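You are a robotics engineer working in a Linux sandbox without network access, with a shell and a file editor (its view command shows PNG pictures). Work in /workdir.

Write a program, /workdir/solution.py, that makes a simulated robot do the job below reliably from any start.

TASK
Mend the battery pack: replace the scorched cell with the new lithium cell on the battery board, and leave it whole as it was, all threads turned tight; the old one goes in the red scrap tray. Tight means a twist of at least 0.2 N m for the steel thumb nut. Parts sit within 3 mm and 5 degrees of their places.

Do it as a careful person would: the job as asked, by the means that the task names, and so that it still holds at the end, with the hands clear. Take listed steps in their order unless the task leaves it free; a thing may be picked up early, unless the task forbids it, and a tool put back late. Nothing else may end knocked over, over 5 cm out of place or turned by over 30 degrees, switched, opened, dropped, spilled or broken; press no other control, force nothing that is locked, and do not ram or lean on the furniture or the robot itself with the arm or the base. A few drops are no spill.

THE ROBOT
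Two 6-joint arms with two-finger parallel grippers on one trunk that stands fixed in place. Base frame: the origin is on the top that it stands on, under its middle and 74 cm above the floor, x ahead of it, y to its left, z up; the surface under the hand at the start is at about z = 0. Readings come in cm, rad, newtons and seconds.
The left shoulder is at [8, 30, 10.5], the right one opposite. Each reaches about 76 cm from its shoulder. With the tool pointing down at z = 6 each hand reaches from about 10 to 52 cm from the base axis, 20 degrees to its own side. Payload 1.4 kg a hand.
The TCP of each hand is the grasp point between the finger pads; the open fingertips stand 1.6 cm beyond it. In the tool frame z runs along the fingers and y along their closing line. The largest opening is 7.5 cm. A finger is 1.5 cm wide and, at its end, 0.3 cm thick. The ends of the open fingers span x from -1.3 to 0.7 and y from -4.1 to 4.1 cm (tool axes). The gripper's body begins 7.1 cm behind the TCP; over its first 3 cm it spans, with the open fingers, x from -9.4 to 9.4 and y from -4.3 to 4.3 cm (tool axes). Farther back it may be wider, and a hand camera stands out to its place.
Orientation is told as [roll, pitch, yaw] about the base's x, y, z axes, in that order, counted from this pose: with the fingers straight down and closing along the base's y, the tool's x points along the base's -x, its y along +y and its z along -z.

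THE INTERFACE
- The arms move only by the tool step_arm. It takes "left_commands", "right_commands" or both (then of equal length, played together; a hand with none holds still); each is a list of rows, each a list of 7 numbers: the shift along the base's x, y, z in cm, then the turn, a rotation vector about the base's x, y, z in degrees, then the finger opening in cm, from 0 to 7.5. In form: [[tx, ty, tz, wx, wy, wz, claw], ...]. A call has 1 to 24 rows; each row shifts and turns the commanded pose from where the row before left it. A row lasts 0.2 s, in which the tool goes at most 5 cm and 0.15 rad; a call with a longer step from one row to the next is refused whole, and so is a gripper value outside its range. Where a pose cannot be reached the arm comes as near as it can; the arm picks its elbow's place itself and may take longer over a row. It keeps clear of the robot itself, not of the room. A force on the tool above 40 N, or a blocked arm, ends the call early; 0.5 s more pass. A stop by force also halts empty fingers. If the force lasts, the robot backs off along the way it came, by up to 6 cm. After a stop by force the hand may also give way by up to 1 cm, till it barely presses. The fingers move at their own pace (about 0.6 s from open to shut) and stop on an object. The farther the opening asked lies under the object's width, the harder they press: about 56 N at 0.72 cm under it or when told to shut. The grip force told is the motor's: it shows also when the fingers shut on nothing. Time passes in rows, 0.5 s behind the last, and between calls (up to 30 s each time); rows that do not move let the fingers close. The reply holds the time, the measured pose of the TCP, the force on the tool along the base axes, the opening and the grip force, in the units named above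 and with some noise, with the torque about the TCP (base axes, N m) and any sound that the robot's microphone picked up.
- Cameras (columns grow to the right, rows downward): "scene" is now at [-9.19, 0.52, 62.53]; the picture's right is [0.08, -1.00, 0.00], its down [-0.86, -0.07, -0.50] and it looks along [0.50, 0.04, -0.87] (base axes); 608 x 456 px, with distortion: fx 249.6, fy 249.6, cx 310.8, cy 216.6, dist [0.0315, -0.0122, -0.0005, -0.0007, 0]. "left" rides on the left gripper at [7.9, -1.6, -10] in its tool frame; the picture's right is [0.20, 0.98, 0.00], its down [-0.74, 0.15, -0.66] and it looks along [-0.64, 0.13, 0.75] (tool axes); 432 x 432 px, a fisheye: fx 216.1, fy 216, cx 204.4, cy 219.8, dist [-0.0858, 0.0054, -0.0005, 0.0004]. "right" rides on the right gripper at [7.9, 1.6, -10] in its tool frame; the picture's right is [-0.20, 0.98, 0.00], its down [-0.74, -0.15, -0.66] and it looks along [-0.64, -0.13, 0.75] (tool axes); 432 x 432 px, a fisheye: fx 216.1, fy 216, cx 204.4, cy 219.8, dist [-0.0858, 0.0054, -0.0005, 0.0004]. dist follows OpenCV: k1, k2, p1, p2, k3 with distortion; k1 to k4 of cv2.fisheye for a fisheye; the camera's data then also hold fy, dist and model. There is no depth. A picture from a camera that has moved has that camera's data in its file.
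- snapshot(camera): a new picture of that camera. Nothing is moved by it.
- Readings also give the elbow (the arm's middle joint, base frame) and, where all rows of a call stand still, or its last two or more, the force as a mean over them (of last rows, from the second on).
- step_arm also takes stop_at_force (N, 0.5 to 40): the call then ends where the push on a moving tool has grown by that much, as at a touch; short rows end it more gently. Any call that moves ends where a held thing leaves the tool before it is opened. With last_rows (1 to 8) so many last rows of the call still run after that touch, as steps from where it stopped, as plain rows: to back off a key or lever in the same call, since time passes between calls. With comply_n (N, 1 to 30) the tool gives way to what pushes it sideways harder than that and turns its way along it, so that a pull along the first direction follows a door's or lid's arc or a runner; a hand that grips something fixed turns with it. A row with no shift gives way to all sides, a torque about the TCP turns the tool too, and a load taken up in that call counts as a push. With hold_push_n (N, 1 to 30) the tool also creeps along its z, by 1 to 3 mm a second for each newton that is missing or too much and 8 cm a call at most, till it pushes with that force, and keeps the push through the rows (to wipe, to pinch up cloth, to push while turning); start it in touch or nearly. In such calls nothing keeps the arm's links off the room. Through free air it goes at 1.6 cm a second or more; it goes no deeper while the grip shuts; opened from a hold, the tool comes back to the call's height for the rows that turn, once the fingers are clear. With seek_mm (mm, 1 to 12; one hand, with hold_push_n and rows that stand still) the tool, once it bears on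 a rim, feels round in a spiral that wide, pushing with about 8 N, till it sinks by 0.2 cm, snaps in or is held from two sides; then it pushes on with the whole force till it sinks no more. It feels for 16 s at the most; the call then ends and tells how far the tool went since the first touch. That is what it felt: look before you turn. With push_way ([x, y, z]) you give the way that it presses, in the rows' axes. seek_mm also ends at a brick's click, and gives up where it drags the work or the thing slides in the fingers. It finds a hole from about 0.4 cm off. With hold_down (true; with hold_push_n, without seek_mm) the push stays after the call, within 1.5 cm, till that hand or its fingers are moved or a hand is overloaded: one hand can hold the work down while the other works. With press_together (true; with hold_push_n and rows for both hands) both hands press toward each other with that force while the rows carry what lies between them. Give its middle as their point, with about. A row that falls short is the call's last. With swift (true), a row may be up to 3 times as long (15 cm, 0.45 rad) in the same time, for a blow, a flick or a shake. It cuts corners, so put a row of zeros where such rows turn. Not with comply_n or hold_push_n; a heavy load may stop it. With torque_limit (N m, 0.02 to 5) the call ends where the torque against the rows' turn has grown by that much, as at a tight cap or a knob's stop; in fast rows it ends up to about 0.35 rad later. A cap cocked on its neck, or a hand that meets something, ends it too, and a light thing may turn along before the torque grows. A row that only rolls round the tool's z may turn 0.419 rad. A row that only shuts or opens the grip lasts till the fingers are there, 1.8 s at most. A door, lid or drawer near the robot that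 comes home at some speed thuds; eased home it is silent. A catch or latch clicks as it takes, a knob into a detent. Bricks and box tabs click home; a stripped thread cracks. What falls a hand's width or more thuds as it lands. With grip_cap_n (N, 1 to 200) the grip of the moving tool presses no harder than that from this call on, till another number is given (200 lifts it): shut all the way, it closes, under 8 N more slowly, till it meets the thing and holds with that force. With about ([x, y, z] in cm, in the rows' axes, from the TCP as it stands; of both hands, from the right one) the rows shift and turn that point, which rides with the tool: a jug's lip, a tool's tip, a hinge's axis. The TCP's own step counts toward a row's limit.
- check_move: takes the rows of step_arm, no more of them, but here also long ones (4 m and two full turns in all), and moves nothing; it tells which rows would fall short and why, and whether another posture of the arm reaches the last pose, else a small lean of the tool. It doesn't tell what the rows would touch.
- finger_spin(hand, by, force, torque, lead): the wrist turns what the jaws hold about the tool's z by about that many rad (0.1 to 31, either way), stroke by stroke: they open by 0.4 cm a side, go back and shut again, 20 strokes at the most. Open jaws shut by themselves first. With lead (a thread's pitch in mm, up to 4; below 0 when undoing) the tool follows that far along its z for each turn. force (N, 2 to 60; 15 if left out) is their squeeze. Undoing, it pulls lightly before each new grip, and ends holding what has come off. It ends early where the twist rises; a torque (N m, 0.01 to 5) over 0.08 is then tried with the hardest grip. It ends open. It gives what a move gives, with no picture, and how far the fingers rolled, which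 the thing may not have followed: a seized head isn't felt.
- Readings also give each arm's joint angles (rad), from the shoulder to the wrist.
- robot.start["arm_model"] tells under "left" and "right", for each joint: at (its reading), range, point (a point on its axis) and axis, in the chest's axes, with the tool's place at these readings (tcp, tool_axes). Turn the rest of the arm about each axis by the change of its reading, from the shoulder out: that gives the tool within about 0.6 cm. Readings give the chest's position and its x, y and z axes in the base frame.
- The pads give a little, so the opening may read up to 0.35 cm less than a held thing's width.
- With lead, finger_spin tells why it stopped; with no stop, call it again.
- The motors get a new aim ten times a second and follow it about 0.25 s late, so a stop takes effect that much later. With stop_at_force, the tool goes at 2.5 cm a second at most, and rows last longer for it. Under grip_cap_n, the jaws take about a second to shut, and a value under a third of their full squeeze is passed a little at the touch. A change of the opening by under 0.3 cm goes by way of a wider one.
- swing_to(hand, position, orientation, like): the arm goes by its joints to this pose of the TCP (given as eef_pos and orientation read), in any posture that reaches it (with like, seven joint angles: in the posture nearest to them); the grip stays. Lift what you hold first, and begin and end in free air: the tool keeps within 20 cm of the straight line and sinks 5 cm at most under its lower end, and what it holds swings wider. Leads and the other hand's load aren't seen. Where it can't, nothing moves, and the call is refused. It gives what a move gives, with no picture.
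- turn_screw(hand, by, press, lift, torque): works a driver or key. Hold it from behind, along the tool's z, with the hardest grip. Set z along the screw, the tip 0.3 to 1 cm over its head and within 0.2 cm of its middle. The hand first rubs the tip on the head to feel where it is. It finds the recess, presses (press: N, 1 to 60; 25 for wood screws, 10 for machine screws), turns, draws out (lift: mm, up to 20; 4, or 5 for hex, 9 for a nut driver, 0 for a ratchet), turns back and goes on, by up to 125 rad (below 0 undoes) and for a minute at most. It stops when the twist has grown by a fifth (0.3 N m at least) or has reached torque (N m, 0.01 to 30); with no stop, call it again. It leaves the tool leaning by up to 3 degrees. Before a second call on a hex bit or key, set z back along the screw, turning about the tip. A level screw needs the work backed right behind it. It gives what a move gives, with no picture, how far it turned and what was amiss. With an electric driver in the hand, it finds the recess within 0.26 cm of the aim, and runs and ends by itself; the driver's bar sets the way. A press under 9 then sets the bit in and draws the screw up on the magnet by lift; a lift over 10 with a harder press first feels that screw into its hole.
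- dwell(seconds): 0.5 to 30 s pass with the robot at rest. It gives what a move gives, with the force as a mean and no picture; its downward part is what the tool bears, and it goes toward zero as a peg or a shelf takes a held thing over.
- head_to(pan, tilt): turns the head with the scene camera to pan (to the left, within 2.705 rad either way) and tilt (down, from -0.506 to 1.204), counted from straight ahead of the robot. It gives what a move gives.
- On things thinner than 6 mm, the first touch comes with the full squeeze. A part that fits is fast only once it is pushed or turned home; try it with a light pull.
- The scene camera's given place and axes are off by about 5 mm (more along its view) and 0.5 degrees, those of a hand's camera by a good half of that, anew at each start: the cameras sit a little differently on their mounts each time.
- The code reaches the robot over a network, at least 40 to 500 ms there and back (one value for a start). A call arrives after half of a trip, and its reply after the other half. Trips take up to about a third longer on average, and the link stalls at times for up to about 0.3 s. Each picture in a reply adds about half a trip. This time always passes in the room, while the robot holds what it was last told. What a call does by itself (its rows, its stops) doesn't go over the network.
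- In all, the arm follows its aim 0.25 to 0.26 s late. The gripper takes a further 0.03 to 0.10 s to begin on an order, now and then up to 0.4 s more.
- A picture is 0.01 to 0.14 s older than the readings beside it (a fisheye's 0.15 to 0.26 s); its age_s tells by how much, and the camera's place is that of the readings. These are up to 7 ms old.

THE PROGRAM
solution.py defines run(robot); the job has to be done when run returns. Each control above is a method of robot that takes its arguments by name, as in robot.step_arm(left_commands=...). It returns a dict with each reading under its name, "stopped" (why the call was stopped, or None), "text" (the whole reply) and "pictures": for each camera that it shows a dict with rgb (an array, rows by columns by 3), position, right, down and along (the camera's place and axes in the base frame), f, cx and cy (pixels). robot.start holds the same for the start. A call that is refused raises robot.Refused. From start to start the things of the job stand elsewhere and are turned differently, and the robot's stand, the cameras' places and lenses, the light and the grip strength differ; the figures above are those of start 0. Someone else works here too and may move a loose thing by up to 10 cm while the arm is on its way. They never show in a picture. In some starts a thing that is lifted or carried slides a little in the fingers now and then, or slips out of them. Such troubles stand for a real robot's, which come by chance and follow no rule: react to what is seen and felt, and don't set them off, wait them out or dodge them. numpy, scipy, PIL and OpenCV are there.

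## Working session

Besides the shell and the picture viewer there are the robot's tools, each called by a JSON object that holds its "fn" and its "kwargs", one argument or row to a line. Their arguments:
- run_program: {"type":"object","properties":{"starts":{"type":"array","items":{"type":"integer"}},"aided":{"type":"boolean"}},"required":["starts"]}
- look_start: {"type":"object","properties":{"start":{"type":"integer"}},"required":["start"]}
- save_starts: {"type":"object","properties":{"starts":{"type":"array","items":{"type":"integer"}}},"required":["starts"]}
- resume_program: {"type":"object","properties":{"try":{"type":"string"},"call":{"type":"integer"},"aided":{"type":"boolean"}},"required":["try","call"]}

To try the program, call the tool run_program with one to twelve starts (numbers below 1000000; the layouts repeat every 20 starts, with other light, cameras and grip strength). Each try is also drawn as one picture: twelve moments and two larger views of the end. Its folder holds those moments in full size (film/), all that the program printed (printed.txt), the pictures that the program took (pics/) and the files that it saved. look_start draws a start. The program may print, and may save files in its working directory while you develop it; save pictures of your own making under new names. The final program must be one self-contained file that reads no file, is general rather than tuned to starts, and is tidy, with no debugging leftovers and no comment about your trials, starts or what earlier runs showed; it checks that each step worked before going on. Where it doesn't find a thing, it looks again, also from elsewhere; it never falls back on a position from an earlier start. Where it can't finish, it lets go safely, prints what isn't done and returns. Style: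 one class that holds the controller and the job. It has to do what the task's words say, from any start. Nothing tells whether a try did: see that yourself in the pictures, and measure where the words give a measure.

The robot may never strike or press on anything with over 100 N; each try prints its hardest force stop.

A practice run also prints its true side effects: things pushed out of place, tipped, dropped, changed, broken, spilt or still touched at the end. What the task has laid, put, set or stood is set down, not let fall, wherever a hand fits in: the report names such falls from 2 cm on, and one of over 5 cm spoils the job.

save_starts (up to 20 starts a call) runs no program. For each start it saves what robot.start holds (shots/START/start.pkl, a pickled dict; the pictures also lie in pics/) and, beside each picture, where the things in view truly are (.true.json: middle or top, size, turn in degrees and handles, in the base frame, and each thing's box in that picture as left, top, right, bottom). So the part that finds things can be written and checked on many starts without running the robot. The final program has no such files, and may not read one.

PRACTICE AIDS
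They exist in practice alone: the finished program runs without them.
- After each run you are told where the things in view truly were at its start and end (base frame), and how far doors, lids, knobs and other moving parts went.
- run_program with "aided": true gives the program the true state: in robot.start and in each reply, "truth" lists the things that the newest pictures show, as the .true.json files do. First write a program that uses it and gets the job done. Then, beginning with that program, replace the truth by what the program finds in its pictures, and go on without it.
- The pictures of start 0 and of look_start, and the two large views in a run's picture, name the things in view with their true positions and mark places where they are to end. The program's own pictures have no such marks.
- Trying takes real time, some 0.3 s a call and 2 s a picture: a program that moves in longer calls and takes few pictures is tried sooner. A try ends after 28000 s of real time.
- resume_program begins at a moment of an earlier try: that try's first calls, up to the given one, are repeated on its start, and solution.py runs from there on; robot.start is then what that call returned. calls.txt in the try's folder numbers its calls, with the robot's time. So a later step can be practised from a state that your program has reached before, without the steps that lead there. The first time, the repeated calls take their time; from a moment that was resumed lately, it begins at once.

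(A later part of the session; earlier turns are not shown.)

```bash
cd /workdir; sed -n 900,1460p dev/sol.py
```

```text
            if tool is not None:
                self.travel(hand, tool, claw=7.5)
                return self.look(hand)
        return None

    def glances(self):
        """Views of the board: from the head, then from the hands around the pack and all over the mat."""
        self.make_way(None)
        yield self.scene_view()
        for x, y in ((-4, -4), (4, -4), (4, 5), (-4, 5), (-6, 20), (8, 20), (-6, -20), (8, -20), (3, 33), (3, -33)):
            view = self.glance_at(np.array([x, y, 3.]))
            if view is not None:
                yield view

    def seek(self, thing):
        """Looks for a loose thing till a second view, from close by, agrees with the first."""
        for view in self.glances():
            if self.find(view, thing):
                closer = self.glance_at(thing.T[:3, 3], thing)
                if closer is not None and self.find(closer, thing, 1.5):
                    return
            thing.T = None
        raise RuntimeError(f'the {thing.name} is not to be seen')

    def still_there(self, view, thing):
        """Measures a loose thing's pose anew; returns False if it should be in sight and is not."""
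        T = view.T @ thing.T
        pixels = project(view.pic, apply(T, self.thing_outline(thing, thing.T, inv(T)[:3, 3])[:, :3]))
        return self.find(view, thing, 1.5, .9) or (sample(view.free, pixels) > .9).sum() < 25

    def shows(self, view, cell, heights, colour):
        """How much of a colour the near side of a cell shows at these heights; nan where it is hidden."""
        eye = inv(view.T)[:3, 3]
        points = apply(cell.T, lattice([0], [0], heights))
        points += CELL.half[0] * unit((eye - points) * [1, 1, 0])
        pixels = project(view.pic, apply(view.T, points))
        seen = self.in_sight(points, eye, cell) & (sample(view.free, pixels) > .9)
        return sample(view.maps[colour], pixels)[seen].mean() if seen.sum() > 1 else np.nan

    def find_scorched(self):
        """Finds the one cell in the pack whose wrapper has lost its green."""
        for view in self.glances():
            green = np.array([self.shows(view, cell, np.linspace(-1.5, 1.5, 7), GREEN) for cell in self.cells])
            if (green < .25).sum() == 1 and (green > .5).sum() == len(green) - 1:
                self.old = self.cells[green.argmin()]
                self.old.name, self.old.colour, self.new.place = 'scorched cell', ANY, self.old.place
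                return
        raise RuntimeError('no single cell looks scorched')

    def check_hold(self, hand, view):
        """Measures where the load lies in the fingers, in case it has slid; returns whether that worked."""
        def grip(x):
            return shift(*-x[6] * view.tool[2, :3]) @ nudge(x, TIP - [0, 0, .5]) @ hand.grip

        thing, T = hand.load, view.tool @ hand.grip
        girth = .03 * thing.kind.round    # a round thing looks a little thinner than it is
        same, slid = (self.align(view, lambda x: [hand.mount @ grip(x) @ np.diag([1 + x[7], 1 + x[7], 1, 1])],
                                 [lambda eye: self.thing_outline(thing, T, eye)], [*spread, girth], reaches)
                      for spread, reaches in (([.02, .03, .02, .005, .003, .005, .03], (2, 1.5)),
                                              ([.08, .05, .08, .015, .08, .015, .5], (9, 6, 4, 2, 1.5))))
        if slid.share > max(.55, same.share + .15) and slid.good > 15:
            hand.grip = grip(slid.x)
            self.carry(hand)
        return max(same.share, slid.share) > .45

    # ---------------------------------------------------------------- moving things

    def raised(self, hand, T):
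        """The tool's pose T, lifted till gripper and load clear everything."""
        points = hull(hand.claw)
        if hand.load is not None:
            points = np.vstack([points, apply(hand.grip, corners(hand.load.kind))])
        return shift(z=max(0, CLEAR - apply(T, points)[:, 2].min())) @ T

    def travel(self, hand, goal, claw=None):
        """Goes to the goal at a height that clears everything, with the other hand out of the way."""
        self.make_way(hand)
        hand.away = True
        self.rise(hand, still=0)
        self.move(hand, self.raised(hand, goal), goal, claw=claw)

    def rise(self, hand, still=2):
        self.move(hand, self.raised(hand, self.where(hand)), pace=1.5, still=still)

    def make_way(self, hand):
        for other in self.hands:
            if other is not hand:
                self.go_home(other)

    def go_home(self, hand):
        if hand.away:
            home = self.raised(hand, self.model(hand, hand.zero)[0])
            self.move(hand, self.raised(hand, self.where(hand)), home)
            hand.away = False

    def by_distance(self, *points):
        return sorted(self.hands, key=lambda hand: max(norm(self.offset(hand, p)) for p in points))

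    def choose(self, hand, poses, width, *but, room=0.):
        """Of these poses of the tool, the one in reach that leaves most room around the gripper."""
        points, options = hull(width), []
        tools = spread_over(np.array(poses), points)
        for T, free, heights in zip(poses, self.room(tools, *but), tools[..., 2] - MAT_TOP):
            if free.min() >= room and np.minimum(free, heights)[points[:, 2] < -1].min() > .5:
                roll = yaw_of(T) - self.bearing(hand, T[:3, 3])
                options.append((-min(2.5, free.min()) - .4 * np.cos(roll), T))
        for _, T in sorted(options, key=lambda option: option[0]):
            if self.reaches(hand, T) and self.reaches(hand, shift(z=3) @ T):
                self.make_way(hand)
                if self.passes(hand, T):
                    return T
        return None

    def placings(self, kind, grip, T, yaws):
        """The poses of the tool that bring a thing with this grip to T; for a round thing one at each yaw."""
        tool = T @ inv(grip)
        return [nudge([0, 0, 0, 0, 0, yaw - yaw_of(tool)], T[:3, 3]) @ tool for yaw in yaws] if kind.round else [tool]

    def grasp_at(self, kind, T, yaw, lean):
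        """The tool's pose for gripping a thing at T. One on its side is taken below its middle, near its upper end."""
        tips = T[:3, 3] + [0, 0, height(kind, T) - kind.depth]
        if lies(kind, T):
            tips = apply(T, [0, 0, kind.half[2] / 2]) - [0, 0, .45]
        return tool_pose(tips, yaw, lean) @ shift(*-TIP)

    def yaws(self, thing):
        """The yaws of the tool at which a thing can be gripped."""
        if lies(thing.kind, thing.T):
            return np.arctan2(thing.T[1, 2], thing.T[0, 2]) + np.array([0, np.pi])
        if thing.kind.round and thing.seat is None:
            return ALL_YAWS
        return yaw_of(thing.T if thing.seat is None else self.pack) + ACROSS

    def pick(self, hand, thing, grasp):
        """Grips a thing from above and lifts it."""
        kind, width = thing.kind, 2 * thing.kind.half[0]
        yaw, over = yaw_of(grasp), shift(z=kind.depth + 1.2)
        self.travel(hand, self.raised(hand, over @ grasp), claw=width + 2.4)
        for near in (False, True):
            if near:
                self.move(hand, over @ grasp)
            view = self.look(hand)
            if thing.seat is not None and not view.shows_pack:
                raise RuntimeError('the pack is not where it was')
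            if thing.seat is None and not self.still_there(view, thing):
                thing.T = None
                raise RuntimeError(f'the {thing.name} is not where it was')
            yaw = max(self.yaws(thing), key=lambda other: np.cos(other - yaw))
            grasp = self.grasp_at(kind, thing.T, yaw, lean_of(grasp))
        self.move(hand, grasp, pace=.7, still=3)
        self.trim(hand, TIP, apply(grasp, TIP), .07, 4)
        if not (self.shut(hand, width, 40) and self.lift(hand, thing)):
            self.rest(hand, width + 2.4)
            raise RuntimeError(f'the {thing.name} could not be lifted')

    def shut(self, hand, width, force):
        self.rest(hand, 0., 2, grip_cap_n=force)
        return abs(hand.width - width) < .35

    def lift(self, hand, thing):
        """Notes how the thing lies in the fingers and raises it straight up."""
        view = self.look(hand, touching=True)
        if thing.seat is None:
            middle = view.tool @ shift(*apply(inv(view.tool), thing.T[:3, 3]) * [1, 0, 1])
            fit = self.fit_thing(view, thing, pose(thing.T, [*middle[:2, 3], thing.T[2, 3]]), [.3, .3, 0, 0, 0, .05],
                                 (6, 3, 2, 1.5))
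            if fit.share > .5:
                thing.T = fit.T
        start, seat = self.where(hand), thing.seat
        hand.load, hand.grip, thing.seat = thing, inv(view.tool) @ thing.T, None
        self.move(hand, shift(z=2.) @ start, pace=.4, push=0)
        if seat is not None and not (self.where(hand)[2, 3] > start[2, 3] + 1.2 and self.look(hand, True).shows_pack):
            self.move(hand, start, pace=.4, push=0)
            hand.load, thing.seat = None, seat
            return False
        self.rise(hand)
        self.check_hold(hand, self.look(hand))
        return True

    def free_spot(self, hand, taker):
        """A pose of the hand's load on a free part of the mat, where the taker reaches it well; upright if it can be."""
        thing, kind = hand.load, hand.load.kind
        places = lattice(np.arange(MAT[0][0] + 3, MAT[1][0] - 2, 1.5), np.arange(MAT[0][1] + 3, MAT[1][1] - 2, 1.5), [0])
        stretch = np.max([abs(norm(self.offset(arm, places), axis=1) - 28) - 5 for arm in (hand, taker)], 0).clip(0)
        turns = [spin(yaw) for yaw in ([0] if kind.round else np.arange(0, 2 * np.pi, np.pi / 4))]
        for rests in [turns] + [[ON_ITS_SIDE]] * int(lies(kind, thing.T)):
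            options = []
            for rest in rests:
                rest = shift(z=MAT_TOP + height(kind, rest)) @ rest
                points = places[:, None] + apply(rest, corners(kind, 2.))
                inside = ((points > np.add(MAT[0], 2)) & (points < np.add(MAT[1], -2)))[..., :2].all((1, 2))
                room = self.room(points, thing).min(1)
                cost = .4 * stretch + .1 * norm(places, axis=1) - np.minimum(room, 4.5)
                options += [(cost[i], shift(*places[i]) @ rest) for i in np.flatnonzero(inside & (room > 2))]
            for _, T in sorted(options, key=lambda option: option[0])[:120]:
                tool = self.choose(hand, self.placings(kind, hand.grip, T, ALL_YAWS), 5., thing, room=1.5)
                if tool is not None:
                    return tool @ hand.grip
        raise RuntimeError(f'there is no free place for the {thing.name}')

    def set_down(self, hand, T):
        """Sets the load down at pose T, lets go and rises."""
        self.travel(hand, shift(z=2) @ T @ inv(hand.grip))
        self.check_hold(hand, self.look(hand))
        self.move(hand, shift(z=-.35) @ T @ inv(hand.grip), pace=.5, still=3, push=0)
        self.let_go(hand, T)

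    def let_go(self, hand, T):
        thing, hand.load = hand.load, None
        self.rest(hand, 2 * thing.kind.half[0] + 2)
        thing.T = T
        self.move(hand, shift(z=3.5) @ self.where(hand), pace=1.)

    def park(self, hand, taker=None):
        thing = hand.load
        self.set_down(hand, self.free_spot(hand, taker or hand))
        if not self.still_there(self.look(hand), thing):
            self.seek(thing)

    def empty_hands(self):
        for hand in self.hands:
            if hand.load is not None:
                self.park(hand)

    def plan(self, hand, thing, T, yaws):
        """A grasp of the thing with which the hand can bring it to T at one of the yaws (or just lift it), or None."""
        kind, claw = thing.kind, 2 * thing.kind.half[0] + 2.4
        leans = kind.leans if T is not None else kind.leans + SPARE_LEANS
        groups = [[(yaw, lean) for yaw in self.yaws(thing)] for lean in leans]
        if lies(kind, thing.T) and T is None:    # with these leans it can be stood up
            groups.insert(0, list(zip(self.yaws(thing), (-.55, .6))))
        for group in groups if kind.round else [[one] for group in groups for one in group]:
            grasp = self.choose(hand, [self.grasp_at(kind, thing.T, *one) for one in group], claw, thing)
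            if grasp is not None and (T is None or self.choose(
                    hand, self.placings(kind, inv(grasp) @ thing.T, T, yaws), claw, thing) is not None):
                return grasp
        return None

    def fetch(self, thing, T=None, yaws=ALL_YAWS, takers=None):
        """Picks a thing up with a hand that can bring it to T, if need be by way of the mat; returns that hand."""
        self.empty_hands()
        for _ in range(3):
            if thing.T is None:
                self.seek(thing)
            ends = [P[:3, 3] for P in (thing.T, T) if P is not None]
            options = [(hand, T) for hand in takers or self.by_distance(*ends)]
            for hand, goal in options + [(hand, None) for hand in self.by_distance(ends[0])]:
                grasp = self.plan(hand, thing, goal, yaws)
                if grasp is not None:
                    break
            else:
                break
            self.pick(hand, thing, grasp)
            if goal is T:
                return hand
            self.park(hand, (takers or self.by_distance(ends[-1]))[0])
        raise RuntimeError(f'the {thing.name} is out of reach')

    # ---------------------------------------------------------------- fitting things into the pack

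    def line_up(self, hand, seat, yaw, fine=True):
        """Brings the load to a pose over the pack, going by what the hand's camera sees of both."""
        kind = hand.load.kind
        foot = [0, 0, -kind.half[2]]
        for _ in range(6):
            view = self.look(hand)
            self.check_hold(hand, view)
            T = self.pack @ seat
            tool = self.placings(kind, hand.grip, T, [yaw])[0]
            off, tilt = apply(T, foot) - apply(hand.load.T, foot), norm(gap(tool, self.where(hand))[3:5])
            if not view.shows_pack:
                self.move(hand, shift(z=1.) @ self.where(hand), pace=.5)
            elif norm(off[:2]) < .5 and -.6 < off[2] < .25 and tilt < .035:
                if fine:
                    self.trim(hand, apply(hand.grip, foot), apply(T, foot), yaw=None if kind.round else yaw_of(tool))
                return
            else:
                if off[2] > -.8:
                    self.move(hand, shift(z=1.) @ tool, pace=.5)
                self.move(hand, tool, pace=.6, still=3)
        raise RuntimeError(f'the {hand.load.name} cannot be lined up with its place')

    def above_place(self, hand):
        """How far the load is above its place."""
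        self.carry(hand)
        return hand.load.T[2, 3] - hand.load.place[2, 3]

    def insert(self, thing, depth):
        """Fetches a thing and lowers it into its place, which it enters depth cm higher up."""
        hand = self.fetch(thing, self.pack @ thing.place, ACROSS)
        kind = thing.kind
        tool = self.choose(hand, self.placings(kind, hand.grip, self.pack @ thing.place, ACROSS), 4., thing)
        if tool is None:
            raise RuntimeError(f'the place of the {thing.name} is out of reach')
        self.travel(hand, self.raised(hand, tool))
        if kind is CELL:
            self.line_up(hand, shift(z=POST_TOP - SLOT_FLOOR + .8) @ thing.place, yaw_of(tool), fine=False)
        for x, y in AROUND:
            self.line_up(hand, shift(.12 * x, .12 * y, depth + .4) @ thing.place, yaw_of(tool))
            start = self.where(hand)
            self.move(hand, shift(z=-1.1) @ start, pace=.2, still=3, push=0)
            if self.above_place(hand) < depth - .3:
                self.move(hand, shift(z=-.3 - self.above_place(hand)) @ self.where(hand), pace=.25, push=0)
                self.press(hand, 6)
                if self.above_place(hand) < .25:
                    self.let_go(hand, self.pack @ thing.place)
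                    thing.seat = thing.place
                    return
            self.move(hand, shift(z=1.) @ start, pace=.4, still=0)
        raise RuntimeError(f'the {thing.name} does not go into its place')

    # ---------------------------------------------------------------- the nuts

    def spin_pose(self, p, yaw, pivot=TIP):
        return tool_pose(p, yaw, SPIN_LEAN) @ shift(*-pivot)

    def tips_on(self, nut):
        return apply(self.pack @ nut.place, [0, 0, max(-.2, THREAD_PITCH * min(nut.turns, THREAD_TURNS) - .55)])

    def spin_range(self, hand, nut):
        """The yaws between which the wrist can turn the fingers about a nut."""
        p, ends = self.tips_on(nut), []
        for way in (-1, 1):
            yaws = self.bearing(hand, p) + way * np.arange(STROKE / 2, .5, -.1)
            ends.append(next((yaw for yaw in yaws if self.reaches(hand, self.spin_pose(p, yaw + .05 * way))), yaws[-1]))
        return ends

    def yaw(self, hand, near):
        return near + wrapped(yaw_of(self.where(hand)) - near)

    def sweep(self, hand, p, start, end, pivot=TIP, drift=(0, 0, 0), pace=.145, **options):
        """Turns the fingers about the upright through p, with shoulder and elbow at rest."""
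        path, q, z = [], hand.q, apply(self.where(hand), pivot)[2]
        n = int(np.ceil(abs(end - start) / pace + .5))
        for s in (np.arange(n) + .5) / (n - .5):
            goal = self.spin_pose([*p[:2], z] + s * np.array(drift), start + s * (end - start), pivot)
            q = self.solve(hand, goal, q, wrist=True)
            path.append(q)
        return self.follow(hand, path, **options)

    def surround(self, hand, nut, yaw):
        """Brings the open fingers to both sides of a nut on its stud."""
        for _ in range(5):
            if not self.look(hand).shows_pack:
                self.move(hand, shift(z=1.8) @ self.where(hand), pace=1.)
                continue
            tips = self.tips_on(nut)
            goal, off = self.spin_pose(tips, yaw), tips - apply(self.where(hand), TIP)
            if norm(off[:2]) < .7 and abs(off[2]) < .6 and norm(gap(goal, self.where(hand))[3:5]) < .035:
                left = self.trim(hand, TIP, tips, .07, 4)
                if norm(left[:2]) < .3 and abs(left[2]) < .3:
                    return
            if off[2] > -1.:
                self.move(hand, shift(z=1.8) @ self.where(hand), pace=1.)
            if norm(off[:2]) > .4:
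                self.move(hand, shift(z=1.8) @ goal)
            self.move(hand, goal, pace=.6, still=3)
        raise RuntimeError(f'the fingers do not settle around the {nut.name}')

    def grip_nut(self, hand, nut, yaw, force):
        """Lets go, winds the wrist back to yaw and grips the nut anew."""
        for _ in range(3):
            if hand.claw < NUT_CLAW:
                self.rest(hand, NUT_CLAW)
                self.sweep(hand, self.tips_on(nut), self.yaw(hand, self.bearing(hand, nut.T[:3, 3])), yaw, still=2)
            self.surround(hand, nut, yaw)
            if self.shut(hand, 2 * NUT.half[0], force):
                return
        if hand.width < 1:
            nut.seat = nut.T = None
        raise RuntimeError(f'the {nut.name} cannot be gripped')

    def stroke(self, hand, nut, end, push=0, still=0, **options):
        """Turns the gripped nut, eases the pack back toward its place and counts the turns."""
        tool, p = self.where(hand), nut.T[:3, 3]
        pivot = apply(inv(tool), [*p[:2], apply(tool, TIP)[2]]) * [1, 0, 1]
        drift = np.clip(.5 * (apply(self.pack_place, nut.place[:3, 3]) - p), -.25, .25) * [1, 1, 0]
        start = self.yaw(hand, self.bearing(hand, p))
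        done = self.sweep(hand, apply(tool, pivot), start, end, pivot, drift * abs(end - start) / STROKE,
                          still=still, push=push, **options)
        self.set_turns(nut, nut.turns + (self.yaw(hand, self.bearing(hand, p)) - start) / (2 * np.pi))
        return done

    def set_turns(self, nut, turns):
        nut.turns = turns
        nut.seat = shift(z=THREAD_PITCH * np.clip(turns, 0, THREAD_TURNS)) @ nut.place
        nut.T = self.pack @ nut.seat

    def unscrew(self, nut):
        """Turns a nut off its stud and lifts it. The fingers let go only while the thread still holds it."""
        hand = self.by_distance(self.tips_on(nut))[0]
        low, high = self.spin_range(hand, nut)
        self.travel(hand, shift(z=2) @ self.spin_pose(self.tips_on(nut), low), claw=NUT_CLAW)
        last_grip = THREAD_TURNS - .25
        while nut.turns < THREAD_TURNS + 3:
            last = nut.turns > last_grip - .1
            self.grip_nut(hand, nut, low, 200 if nut.turns < .3 else 25)
            if not self.stroke(hand, nut, high if last else min(high, low + (last_grip - nut.turns) * 2 * np.pi)):
                raise RuntimeError(f'the {nut.name} does not turn')
            if last:
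                self.rest(hand, rows=2)
                if self.lift(hand, nut):
                    return hand
        raise RuntimeError(f'the {nut.name} does not come off')

    def start_thread(self, hand, nut):
        """Sets the held nut on its stud and turns it till the thread holds it against a pull."""
        low, high = self.spin_range(hand, nut)
        over = shift(z=STUD_TOP - BAR_TOP + .35) @ nut.place
        self.travel(hand, self.raised(hand, self.placings(NUT, hand.grip, self.pack @ over, [high])[0]))
        for x, y in AROUND:
            self.line_up(hand, shift(.12 * x, .12 * y) @ over, high)
            self.move(hand, shift(z=-.7) @ self.where(hand), pace=.2, push=0)
            self.press(hand, 4)
            self.set_turns(nut, THREAD_TURNS)
            self.stroke(hand, nut, low, push=4)
            self.rest(hand, rows=2)
            if self.press(hand, -6) < .6:
                self.rest(hand, rows=2)
                hand.load = None
                return
            nut.seat = None
            self.travel(hand, self.raised(hand, self.placings(NUT, hand.grip, self.pack @ over, [high])[0]))
        raise RuntimeError(f'the thread does not take the {nut.name}')

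    def screw_on(self, nut):
        """Runs a nut down its stud and turns it tight."""
        hand = self.by_distance(self.tips_on(nut))[0]
        low, high = self.spin_range(hand, nut)
        if nut.seat is None:
            self.start_thread(self.fetch(nut, self.pack @ nut.place, [(low + high) / 2], [hand]), nut)
        else:
            self.travel(hand, shift(z=2) @ self.spin_pose(self.tips_on(nut), high), claw=NUT_CLAW)
        for _ in range(20):
            self.grip_nut(hand, nut, high, 25)
            near = nut.turns < 1
            runs = self.stroke(hand, nut, low, push=6 * near, pace=.08 if near else .145, torque_limit=.15)
            snug = not runs or self.twist(hand) > .16
            self.rest(hand)
            if snug and nut.turns < 1 and self.tighten(hand, nut, (low + high) / 2 + .3):
                self.set_turns(nut, 0)
                return self.rise(hand)
        raise RuntimeError(f'the {nut.name} does not get tight')

    def twist(self, hand):
        return -hand.moment @ hand.command[:3, 2]

    def tighten(self, hand, nut, yaw):
        """Bears down on a nut and turns it in small steps; returns whether it came to the twist of a tight one."""
        self.grip_nut(hand, nut, yaw, 200)
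        self.press(hand, HOLD_DOWN)
        for end in self.yaw(hand, yaw) - .05 * np.arange(1, 17):
            self.stroke(hand, nut, end, push=HOLD_DOWN, still=3)
            twist = self.twist(hand)
            if twist > TWIST:
                break
        self.stroke(hand, nut, end + .015, still=1)
        self.play(hand, [hand.aim], NUT_CLAW)
        return twist > TWIST

    # ---------------------------------------------------------------- the job

    def warm_up(self):
        self.board = self.find_board(self.robot.start['pictures']['scene'])
        view = self.scene_view()
        self.find(view, self.tray)
        self.find(view, self.new)
        for hand in self.hands:
            for x, y in ((-2, 14), (-4, 18), (0, 10)):
                p = np.array([x, y * hand.side, 16.])
                self.travel(hand, tool_pose(p, self.bearing(hand, p) / 2, .2), claw=7.5)
                if self.calibrate(hand):
                    break
            else:
                raise RuntimeError(f'the {hand.name} camera does not make out the board')
        self.pack_place = self.pack
        for thing in (self.new, self.tray):
            if thing.T is None:
                self.seek(thing)

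    def in_tray(self):
        """The pose of the scorched cell in the middle of the tray, upright or on its side as it is now."""
        rest = ON_ITS_SIDE if lies(CELL, self.old.T) else np.eye(4)
        return shift(*self.tray.T[:2, 3], TRAY_FLOOR + height(CELL, rest)) @ rest

    def scrapped(self):
        return (abs(apply(inv(self.tray.T), self.old.T[:3, 3])) < [3.5, 5, 2.6]).all()

    def scrap(self):
        """Sets the scorched cell down in the tray."""
        cell = self.old
        self.empty_hands()
        for thing in (self.tray, cell):
            if thing.T is None:
                self.seek(thing)
        if self.scrapped():
            return
        hand = self.fetch(cell, self.in_tray())
        for _ in range(4):
            planned = self.tray.T
            tool = self.choose(hand, self.placings(CELL, hand.grip, self.in_tray(), ALL_YAWS), 4., cell)
            if tool is None:
                raise RuntimeError('the tray is out of reach')
            self.travel(hand, self.raised(hand, tool))
            view = self.look(hand)
            self.check_hold(hand, view)
            if not (self.find(view, self.tray) or self.still_there(view, self.tray)):
                self.seek(self.tray)
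            if norm(gap(self.tray.T, planned)[:3]) < 1.:
                self.set_down(hand, tool @ hand.grip)
                if not self.still_there(self.look(hand), cell):
                    self.seek(cell)
                if self.scrapped():
                    return
                raise RuntimeError('the scorched cell is not in the tray')
        raise RuntimeError('the tray does not stay in one place')

    def take_off(self, thing):
        """Takes a nut or the bar off the pack and lays it on the mat."""
        self.empty_hands()
        if thing.T is None:
            self.seek(thing)
        if thing.T[2, 3] > 5:
            self.park(self.unscrew(thing) if thing.kind is NUT and thing.seat is not None else self.fetch(thing))

    def back_off(self):
        """Opens the fingers that carry nothing and takes the hands away."""
        for hand in self.hands:
            if hand.load is None and hand.claw < 1:
                self.rest(hand)
                self.rest(hand, min(7.5, hand.width + 1.6))
            if hand.away:
                self.rise(hand)
        self.make_way(None)

    def attempt(self, step, *things):
        """Does a step, and begins it anew after a trouble."""
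        for left in range(5, -1, -1):
            try:
                return step(*things)
            except RuntimeError:
                if not left:
                    raise
                self.back_off()
                self.find_pack()

    def mend(self):
        steps = [(self.warm_up,), (self.find_scorched,), *[(self.take_off, thing) for thing in (*self.nuts, self.bar)],
                 (self.scrap,), (self.insert, self.new, SLOT_RIM - SLOT_FLOOR), (self.insert, self.bar, STUD_TOP - POST_TOP),
                 *[(self.screw_on, nut) for nut in self.nuts]]
        for step in steps:
            self.attempt(*step)
        for hand in self.hands:
            self.go_home(hand)
```

```bash
cd /workdir; cat solution.py; cat dev/dev.py; cat dev/ed.py; cat dev/ld.py; cat dev/t25.py; cat dev/t26.py; cat dev/t29.py; cat dev/t34.py; cat sum.sh ctx.sh m.sh; ls runs | tail -50
```

```text
import sys,os; sys.path.insert(0,'/workdir/dev')
import sol as M
from sol import *
from dev import *
def run(robot): main(robot,M,go)
def go(c): c.mend()
import sys,pickle,time,os,traceback,numpy as np,cv2
sys.path.insert(0,'/workdir/dev')
np.set_printoptions(suppress=True,linewidth=250,precision=2)
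LOG=[sys.stdout]
def log(*a): print(*a,file=LOG[0],flush=True)
def draw(M,view,fits,scale=2):
    im=view.pic['rgb'][:,:,::-1]; im=(255*(im/255.)**.7).astype(np.uint8)
    im=cv2.resize(im,None,fx=scale,fy=scale,interpolation=cv2.INTER_CUBIC)
    P=lambda u:tuple(np.round((u+.5)*scale-.5).astype(int).tolist())
    for f in fits:
        rows,(hit,across,found,seen)=f.dbg; at=M.project(view.pic,rows[:,:3]); e=((at-hit)*across).sum(1)
        for u in at[seen]: cv2.circle(im,P(u),1,(0,255,255),-1)
        for u,x in zip(hit[found],e[found]): cv2.circle(im,P(u),1,(0,255,0) if abs(x)<.8 else (0,0,255),-1)
    if view.pic['model']=='fisheye': im=im[::-1,::-1]
    return np.ascontiguousarray(im)
class Spy:
    def __init__(s,robot):
        s.r=robot; s.start=robot.start; s.Refused=robot.Refused; s.n=0; s.last=robot.start; s.truth=robot.start.get('truth'); s.t0=time.time(); s.tn=0
    def __getattr__(s,name):
        def f(**k):
            r=getattr(s.r,name)(**k); s.n+=1
            if r.get('truth'): s.truth=r['truth']; s.tn=s.n
            if 'clock' in r and 'left_eef_pos' in r: s.last=r
            known=('clock','left_','right_','chest','head pan','taken')
            extra=[l for l in r['text'].split('\n') if not l.startswith(known) and 'joints allow' not in l and not l.startswith(('hardest press','stops so far','stopped in'))]
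            opts={a:b for a,b in k.items() if 'commands' not in a}
            if name=='check_move':
                if 'every row' not in r['text']: log('   check_move',r['text'][:110])
            elif name not in('step_arm','snapshot','dwell') or (set(opts)-{'grip_cap_n','camera','seconds','torque_limit'}) or extra or r['stopped']:
                h=k.get('hand') or ('left' if 'left_commands' in k else 'right')
                log('   #%d %s %s | %s | %s | w %s g %s F %s M %s t %s'%(s.n,name,opts,r['stopped'],' / '.join(extra),r.get(h+'_gripper_width'),r.get(h+'_grip_force'),r.get(h+'_contact_force'),r.get(h+'_moment'),r.get('clock')))
            return r
        return f
def fmt(M,T):
    R=T[:3,:3]@M.TOOL_DOWN
    return '%s tilt %s yaw %.1f'%(T[:3,3],np.degrees(R[:2,2]).round(1),np.degrees(M.yaw_of(T)))
def fmto(T):
    R=T[:3,:3]
    return '%s tilt %s%s yaw %.1f'%(T[:3,3],np.degrees(R[:2,2]).round(1),'' if R[2,2]>0 else ' FLIP',np.degrees(np.arctan2(R[1,0],R[0,0])))
def wrap(M):
    class D(M.PackMender):
        pics=True
        def __init__(s,robot):
            s.k=0; s.views=[]; s.fits=[]; s.moves=[]
            super().__init__(Spy(robot))
            t=[t for t in robot.start.get('truth') or [] if t['name']=='battery board']
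            s.H=np.r_[np.subtract(t[0]['centre'][:2],[3,0]),0] if t else None
        def truth_of(s,thing,T):
            key={'new cell':'lithium cell','cell':'cell','scorched cell':'scorched','scrap tray':'red scrap','contact bar':'contact bar'}.get(thing.name,'nut')
            ts=[t for t in s.robot.truth or [] if key in t['name']]
            if not ts or s.H is None: return ''
            t=min(ts,key=lambda t:M.norm(np.array(t['centre'])-s.H-T[:3,3]))
            return 'ERR %s true yaw %s tilt %s'%(T[:3,3]-(np.array(t['centre'])-s.H),(t['yaw']+180)%180-90,t['tilt'])
        def find_edges(s,view,outline,reach,free):
            r=super().find_edges(view,outline,reach,free); s.edges=(outline,r); return r
        def align(s,view,*a,**k):
            f=super().align(view,*a,**k); f.dbg=s.edges; s.fits.append(f); return f
        def pic(s,name,view,fits):
            s.k+=1
            if s.pics: cv2.imwrite('d%03d_%s.jpg'%(s.k,name),draw(M,view,fits),[cv2.IMWRITE_JPEG_QUALITY,88])
        def look(s,hand,*a,**k):
            s.fits=[]; guess=s.where(hand); view=super().look(hand,*a,**k)
            fit=([f for f in s.fits if f.T is view.T] or [max(s.fits,key=lambda f:f.good)])[0]
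            s.pic('look',view,[fit]); T=M.inv(fit.T)@hand.mount; g=M.gap(T,guess)
            log(' look',s.k,hand.name[0],fit.good,round(fit.share,2),'%d/%d'%fit.each[1],'LOST' if not view.located else '' if view.shows_pack else 'nopack','d',fit.doubt[:3].max().round(2),'off',g[:3],np.degrees(g[3:]).round(1),'pack',s.pack[:2,3],np.degrees(M.yaw_of(s.pack)).round(1),'TCP',fmt(M,T),'w',hand.width,'#',s.robot.n,'t',s.robot.last['clock'])
            s.views.append(dict(k=s.k,pic=view.pic,T=view.T,located=view.located,pack=s.pack,hand=hand.name,mount=hand.mount,width=hand.width,q=hand.q,truth=s.robot.truth,n=s.robot.n,grip=hand.grip,load=getattr(hand.load,'name',None),things=[(t.name,t.T,None if t.seat is None else t.seat.copy()) for t in s.things],H=s.H))
            return view
        def scene_view(s):
            view=super().scene_view(); s.pic('scene',view,s.fits[-1:])
            s.views.append(dict(k=s.k,pic=view.pic,T=view.T,pack=s.pack,hand=None,truth=s.robot.truth,n=s.robot.n,things=[(t.name,t.T,None if t.seat is None else t.seat.copy()) for t in s.things],H=s.H))
            return view
        def calibrate(s,hand):
            r=super().calibrate(hand); f=s.fits[-1]; log('  fingers',r,f.good,round(f.share,2),f.x[:3]); return r
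        def find(s,view,thing,*a,**k):
            s.fits=[]; r=super().find(view,thing,*a,**k); s.pic('find',view,s.fits[-1:])
            log('   find',s.k,thing.name,r,[(int(f.good),round(float(f.share),2)) for f in s.fits],*([fmto(thing.T),s.truth_of(thing,thing.T)] if r else [])); return r
        def check_hold(s,hand,view,*a,**k):
            s.fits=[]; old=hand.grip; r=super().check_hold(hand,view,*a,**k)
            fit=s.fits[0 if hand.grip is old else -1]; s.pic('hold',view,[fit]); g=M.gap(hand.grip,old); T=view.tool@hand.grip
            log('   hold',s.k,hand.load.name,r,[(int(f.good),round(float(f.share),2)) for f in s.fits][:6],'d',g[:3],np.degrees(g[3:]).round(1),fmto(T),s.truth_of(hand.load,T)); return r
        def play(s,hand,aims,claw=None,**o):
            q0=hand.q
            try: return super().play(hand,aims,claw,**o)
            finally: s.moves.append(dict(n=s.robot.n,hand=hand.name,q0=q0,aims=np.array(aims),q=hand.q,F=hand.force,M=hand.moment,sag=hand.sag,play=hand.play,caller=sys._getframe(1).f_code.co_name,J=s.chain(hand,hand.q)[1]))
        def trim(s,hand,point,goal,*a,**k):
            n=s.robot.n; off0=goal-M.apply(s.where(hand),point); r=super().trim(hand,point,goal,*a,**k); log('   trim',off0,'->',r,'in',s.robot.n-n); return r
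        def press(s,hand,force):
            r=super().press(hand,force); log('   press',force,round(r,2),'F',hand.force,'#',s.robot.n); return r
        def above_place(s,hand):
            r=super().above_place(hand); T=hand.load.T; log('   above',round(r,2),'xy',(M.inv(s.pack@hand.load.place)@T)[:2,3],'F',hand.force,'#',s.robot.n); return r
        def stroke(s,hand,nut,end,*a,**k):
            r=super().stroke(hand,nut,end,*a,**k); log('   stroke',r,'turns %.2f'%nut.turns,'F',hand.force,'M',hand.moment,'w',hand.width,'g',hand.squeeze,'#',s.robot.n); return r
        def attempt(s,step,*a):
            name=step.__name__+''.join('_'+t.name.replace(' ','') for t in a if hasattr(t,'name'))
            def st(*a):
                log('STEP',name,'#',s.robot.n,'t',s.robot.last['clock'])
                try: return step(*a)
                except RuntimeError as e:
                    log('TROUBLE',name,repr(e),'#',s.robot.n,'t',s.robot.last['clock']); s.tn=getattr(s,'tn',0)+1; s.dump('t%d'%s.tn)
                    if s.tn>6: raise KeyError('too many troubles')
                    raise
            r=super().attempt(st,*a); s.dump(name); s.save(True); return r
        def tighten(s,hand,nut,*a):
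            t=nut.turns; r=super().tighten(hand,nut,*a); log('TIGHT',r,'turns %.2f %.2f'%(t,nut.turns)); return r
        def tr(s,*names):
            for t in s.robot.truth or []:
                if any(n in t['name'] for n in names): log('      truth',t['name'],np.array(t['centre'])-s.H,t['yaw'],t['tilt'])
        def save(s,quiet=False):
            if quiet: return
            pickle.dump(s.views,open('views.pkl','wb')); pickle.dump(s.moves,open('moves.pkl','wb')); log('real time',round(time.time()-s.robot.t0),'sim',s.robot.last['clock'])
        def dump(s,name):
            d={k:v for k,v in s.__dict__.items() if k not in('robot','views','fits','edges','moves')}
            d['kinds']=(M.NUT,M.CELL,M.BAR,M.TRAY)
            pickle.dump(d,open('state_%s.pkl'%name,'wb')); log('STATE',name,'at call',s.robot.n)
        @classmethod
        def load(cls,robot,path,live=True):
            s=cls.__new__(cls); s.__dict__.update(pickle.load(open(path,'rb'))); s.robot=Spy(robot); s.views=[]; s.fits=[]; s.moves=[]
            for t in s.things: t.kind=[n for o,n in zip(s.kinds,(M.NUT,M.CELL,M.BAR,M.TRAY)) if o is t.kind][0]
            for h in s.hands:
                if not hasattr(h,'sag'): h.sag,h.play=np.zeros(6),M.PLAY.copy()
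            s.tray.name='scrap tray'
            if not hasattr(s,'old'): s.old=None
            for t in s.things:
                if not hasattr(t,'colour'): t.colour=t.kind.colour
            if not hasattr(s.bar,'place'):
                s.bar.place=M.shift(z=9.2)
                for n,y in zip(s.nuts,(-6.8,6.8)): n.place=M.shift(0,y,10.4)
                for n,y in zip(s.cells,M.SLOT_Y): n.place=M.shift(0,y,5.45)
            if live: s.take(robot.start)
            return s
    return D
def main(robot,M,go,state=None):
    LOG[0]=open('log.txt','w'); D=wrap(M)
    c=D.load(robot,state) if state else D(robot)
    try: go(c)
    except Exception as e: log(traceback.format_exc()); print('EXC',repr(e)[:150])
    finally: c.save()
class Ed:
    def __init__(s,f='/workdir/dev/sol.py'): s.f=f; s.s=open(f).read()
    def rep(s,a,b,n=1):
        assert s.s.count(a)==n,(s.s.count(a),a)
        s.s=s.s.replace(a,b)
    def between(s,a,b,new):
        i=s.s.index(a); j=s.s.index(b,i) if b else len(s.s); s.s=s.s[:i]+new+s.s[j:]
    def __enter__(s): return s
    def __exit__(s,t,*a):
        if t is None: compile(s.s,s.f,'exec'); open(s.f,'w').write(s.s)
import sys,pickle,os; sys.path.insert(0,'/workdir/dev')
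import sol as M
from sol import *
from dev import *
def ld(run,name):
    n=int(run.split('start')[1])%20
    st=pickle.load(open('/workdir/shots/%d/start.pkl'%n,'rb'))
    c=wrap(M).load(Record(start=st,Refused=Exception),'/workdir/runs/%s/state_%s.pkl'%(run,name),False); c.pics=False
    return c
def views(run): return {v['k']:v for v in pickle.load(open('/workdir/runs/%s/views.pkl'%run,'rb'))}
def remake(c,v):
    c.pack=v['pack']; c.robot.truth=v['truth']
    for t,(n,T,seat) in zip(c.things,v['things']): t.T,t.seat,t.name=T,seat,n
    view=c.make_view(v['pic'],v['T']); view.located=True
    if v['hand'] is None: return None,view
    h=[h for h in c.hands if h.name==v['hand']][0]; h.mount,h.width,h.q=v['mount'],v['width'],v['q']
    c.mask_gripper(view,h); view.tool=inv(v['T'])@h.mount
    h.grip=v['grip']; h.load=([t for t in c.things if t.name==v['load']] or [None])[0]
    return h,view
from ld import *
import time,sys
KEY={'new cell':'lithium cell','scorched cell':'scorched','scrap tray':'red scrap','contact bar':'contact bar'}
def prep(run):
    c=ld(run,'find_scorched')
    for t in c.things: t.colour=t.kind.colour
    c.old.colour=ANY
    return c
def test(run,every=4,only=None):
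    c=prep(run); V=views(run); res=[]
    for i,(k,v) in enumerate(V.items()):
        if v['hand'] is not None and (i%every or not v['located']): continue
        h,view=remake(c,v)
        for t in c.things:
            if only and only not in t.name: continue
            if t.seat is not None or (h is not None and h.load is t) : continue
            if t.kind is TRAY and v['hand'] is not None and i%(every*3): continue
            key=KEY.get(t.name,'nut')
            ts=[x for x in v['truth'] if key in x['name']]
            ps=[np.array(x['centre'])-v['H'] for x in ts]
            others=[o.T[:3,3] for o in c.things if o is not t and o.kind is t.kind and o.T is not None]
            ps=[(p,x) for p,x in zip(ps,ts) if all(norm(p-o)>1.2 for o in others)]
            old=t.T; t0=time.time()
            for hh in c.hands:
                if hh is not h: hh.load=None
            r=M.PackMender.find(c,view,t); dt=time.time()-t0
            if r:
                e=min([norm(t.T[:3,3]-p) for p,x in ps]+[99])
                out='OK' if e<.6 else 'WRONG'
            else:
                e=0; out='none'
                for p,x in ps:
                    px=project(view.pic,apply(view.T,p[None]))
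                    if sample(view.free,px)[0]>.9 and c.in_sight(p[None]+[0,0,.6],inv(view.T)[:3,3],t)[0]: out='MISS'
            res.append((t.name.split()[-1] if t.kind is not CELL else t.name[:3],v['hand'] is None,out,e,dt))
            if out in('WRONG','MISS'): print(run[4:],k,v['hand'],t.name,out,t.T[:3,3] if r else '',[(p,x['tilt']) for p,x in ps],'eye',inv(view.T)[:3,3].round(0))
            t.T=old
    return res
if __name__=='__main__':
    LOG[0]=open(os.devnull,'w')
    res=[]
    for n in sys.argv[2:]: res+=test('024_start'+n,6,sys.argv[1] if sys.argv[1]!='all' else None)
    import collections
    d=collections.defaultdict(list)
    for a,b,o,e,dt in res: d[a,b].append((o,e,dt))
    for k,l in sorted(d.items()): print(k,dict(collections.Counter(o for o,_,_ in l)),'err',np.round(np.mean([e for o,e,_ in l if o=='OK'] or [0]),2),'t',np.round(np.mean([x[2] for x in l]),2),np.round(max(x[2] for x in l),2))
from t25 import *
def crop(view,p,size=8,out=240):
    px=project(view.pic,apply(view.T,np.array([p],float)))[0]; r=int(size*view.pic['f']/norm(apply(view.T,p))/2)+4
    im=view.pic['rgb'][:,:,::-1]; im=(255*(im/255.)**.7).astype(np.uint8)
    im=cv2.getRectSubPix(im,(2*r,2*r),(float(px[0]),float(px[1]))); im=cv2.resize(im,(out,out),interpolation=cv2.INTER_CUBIC)
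    return np.ascontiguousarray(im[::-1,::-1] if view.pic['model']=='fisheye' else im)
def sheet(ims,cols,f='/workdir/v/m.png'):
    ims=list(ims)
    while len(ims)%cols: ims.append(np.zeros_like(ims[0]))
    cv2.imwrite(f,np.vstack([np.hstack(ims[i:i+cols]) for i in range(0,len(ims),cols)]))
if __name__=='__main__':
    LOG[0]=open(os.devnull,'w'); ims=[]
    for n in (20,21,22,23,25,26,27,28,29,30,31):
        run='024_start%d'%n; c=prep(run); V=views(run); got=[]
        for k,v in V.items():
            s=[x for x in v['truth'] if 'scorched' in x['name']]
            if s and s[0]['centre'][1]-v['H'][1]>15 and s[0]['centre'][2]<5.2 and v.get('load') is None:
                p=np.array(s[0]['centre'])-v['H']
                if v['hand'] not in [g for g in got] and norm(apply(v['T'],p))<(30 if v['hand'] else 99):
                    h,view=remake(c,v); im=crop(view,p,14); cv2.putText(im,'%d %d'%(n,k),(3,14),0,.5,(0,255,255),1); ims.append(im); got.append(v['hand'])
    sheet(ims[:18],6)
from t25 import *
import collections
def cands(c,view,thing):
    rec=[]; lk=M.PackMender.likeness; ft=M.PackMender.fit_thing
    def fit(view,thing,T,*a):
        f=ft(c,view,thing,T,*a); eye=inv(view.T)[:3,3]
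        rec.append((lk(c,view,thing,T[None],eye)[0],lk(c,view,thing,f.T[None],eye)[0],f.share,f.good,norm(apply(view.T,T[:3,3])),f.T)); return f
    c.fit_thing=fit; old=thing.T; M.PackMender.find(c,view,thing); thing.T=old; del c.fit_thing
    return rec
if __name__=='__main__':
    LOG[0]=open(os.devnull,'w'); out=[]
    for n in sys.argv[2:]:
        run='024_start'+n; c=prep(run); V=views(run); last=None
        for i,(k,v) in enumerate(V.items()):
            if k>230 or v['hand'] is not None and (i%5 or not v['located']): continue
            if v['hand'] is None and last is not None and k-last<12: continue
            if v['hand'] is None: last=k
            h,view=remake(c,v)
            for hh in c.hands:
                if hh is not h: hh.load=None
            for t in c.things:
                if t.seat is not None or (h is not None and h.load is t) or (t.kind is BAR and h is not None and i%10): continue
                ts=[x for x in v['truth'] if KEY.get(t.name,'nut') in x['name']]
                for r in cands(c,view,t):
                    e=min([norm(r[5][:3,3]-np.array(x['centre'])+v['H']) for x in ts]+[99])
                    out.append((t.name.split()[-1] if t.kind is not CELL else t.name[:3],h is None,e,*r[:5],n,k,r[5]))
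    pickle.dump(out,open(sys.argv[1],'wb'))
from t26 import *
from t29 import cands
LOG[0]=open(os.devnull,'w'); ims=[]
def truth(v,key,near):
    return min([np.array(x['centre'])-v['H'] for x in v['truth'] if key in x['name']],key=lambda p:norm(p[:2]-near))
for n,k,p,name,sz in ((32,102,(4.6,-31.4),'right nut',7),(32,107,(4.6,-31.4),'right nut',7),(36,149,(10.9,7.8),'left nut',25),(37,131,(2,-21.5),'right nut',7),(21,-1,(0,21),'scorched cell',16),(21,-3,(0,21),'scorched cell',16)):
    run='026_start%d'%n; c=prep(run); V=views(run)
    if k<0: k=[kk for kk,v in V.items() if kk>60 and any('scorched' in x['name'] and x['centre'][2]<3 for x in v['truth']) and v['hand']!='right'][-k-1]
    v=V[k]; h,view=remake(c,v); t=[t for t in c.things if t.name==name][0]; p=truth(v,KEY.get(name,'nut'),np.array(p)); ims.append(crop(view,p,sz,240))
    if t.kind is NUT:
        px=project(view.pic,apply(view.T,p+arc(.8,.7,0,8)[:,:3])); l=np.log((sample(view.rgb,px)+6)/100)
        print(np.median(np.c_[l[:,1],l[:,0]-l[:,1],l[:,2]-l[:,1]],0),sample(view.free,px).mean(),c.disc_likeness(view,shift(*p)[None]))
    print(n,k,name,p,[(np.round(r[:4],2),r[5][:3,3]) for r in cands(c,view,t)][:3])
sheet(ims,6)
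#!/bin/bash
# sum.sh NNN : short summary of each start of a run
for d in /workdir/runs/$1_start*; do
python3 - $d <<'P'
import sys,re
d=sys.argv[1]
try: L=open(d+'/log.txt').read().split('\n')
except Exception: print(d,'no log'); sys.exit()
out=[];step=''
cnt={}
for l in L:
    if l.startswith('STEP'): step=l.split()[1]
    if l.startswith('TROUBLE'): out.append('\n    '+re.sub(r'RuntimeError','',l[8:])[:130])
    if l.startswith('TIGHT'): out.append(l[6:])
    if 'LOST' in l: cnt['lost']=cnt.get('lost',0)+1
    if l.startswith('   hold') and 'False' in l: cnt['nohold']=cnt.get('nohold',0)+1
    if l.startswith('   above') and step.startswith('insert'): cnt[step[7:10]]=cnt.get(step[7:10],-2)+1
    if l.startswith('   press 4'): cnt[step[9:13]]=cnt.get(step[9:13],0)+1
    if re.match(r'\w+Error',l): out.append('\n    END '+l[:100])
    if l.startswith('real time'): out.append(l)
print(d.split('/')[-1],cnt,' | '.join(out))
P
done
#!/bin/bash
# ctx.sh run pattern nth before after
python3 - "$@" <<'P'
import sys,re
run,pat,n,b,a=sys.argv[1],sys.argv[2],int(sys.argv[3]),int(sys.argv[4]),int(sys.argv[5])
L=open('/workdir/runs/%s/log.txt'%run).read().split('\n')
i=[k for k,l in enumerate(L) if re.search(pat,l)][n]
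for l in L[max(0,i-b):i+a+1]:
    if l.startswith('STATE'): continue
    l=re.sub(r' d 0\.\d+ off \[.*?\] \[.*?\] pack',' pack',l); l=re.sub(r' true yaw \S+','',l); l=l.replace('; the commanded pose is now the measured one','').replace('step_arm ','').replace(' hand)',')')
    l=re.sub(r'\[ +','[',l); l=re.sub(r' +\]',']',l); l=re.sub(r'(?<=\S) +',' ',l); l=re.sub(r'(?<![\d])0\.(?=\d)','.',l)
    print(l[:200])
P
#!/bin/bash
# m.sh run cols scale k1 k2 ... -> v/m.png
python3 - "$@" <<'P'
import sys,glob,cv2,numpy as np
run,cols,sc=sys.argv[1],int(sys.argv[2]),float(sys.argv[3])
ims=[]
for k in sys.argv[4:]:
    f=glob.glob('/workdir/runs/%s/d%03d_*.jpg'%(run,int(k)))[0]; im=cv2.imread(f)
    if im.shape[1]>900: im=im[120:620,350:850]
    im=cv2.resize(im,(int(864*sc),)*2,interpolation=cv2.INTER_AREA); cv2.putText(im,f.split('/')[-1][:-4],(3,14),0,0.5,(0,255,255),1); ims.append(im)
while len(ims)%cols: ims.append(np.zeros_like(ims[0]))
cv2.imwrite('/workdir/v/m.png',np.vstack([np.hstack(ims[i:i+cols]) for i in range(0,len(ims),cols)]))
P
017_start21
017_start22
017_start23
017_start24
017_start25
017_start26
017_start27
017_start28
017_start29
017_start30
017_start31
018_start0
019_start3
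020_start3
021_start3
022_start3
023_start20
023_start21
023_start22
023_start23
024_start20
024_start21
024_start22
024_start23
024_start24
024_start25
024_start26
024_start27
024_start28
024_start29
024_start30
024_start31
025_start23
025_start24
025_start25
025_start26
025_start29
025_start30
026_start20
026_start21
026_start23
026_start26
026_start32
026_start33
026_start34
026_start35
026_start36
026_start37
026_start38
026_start39
```

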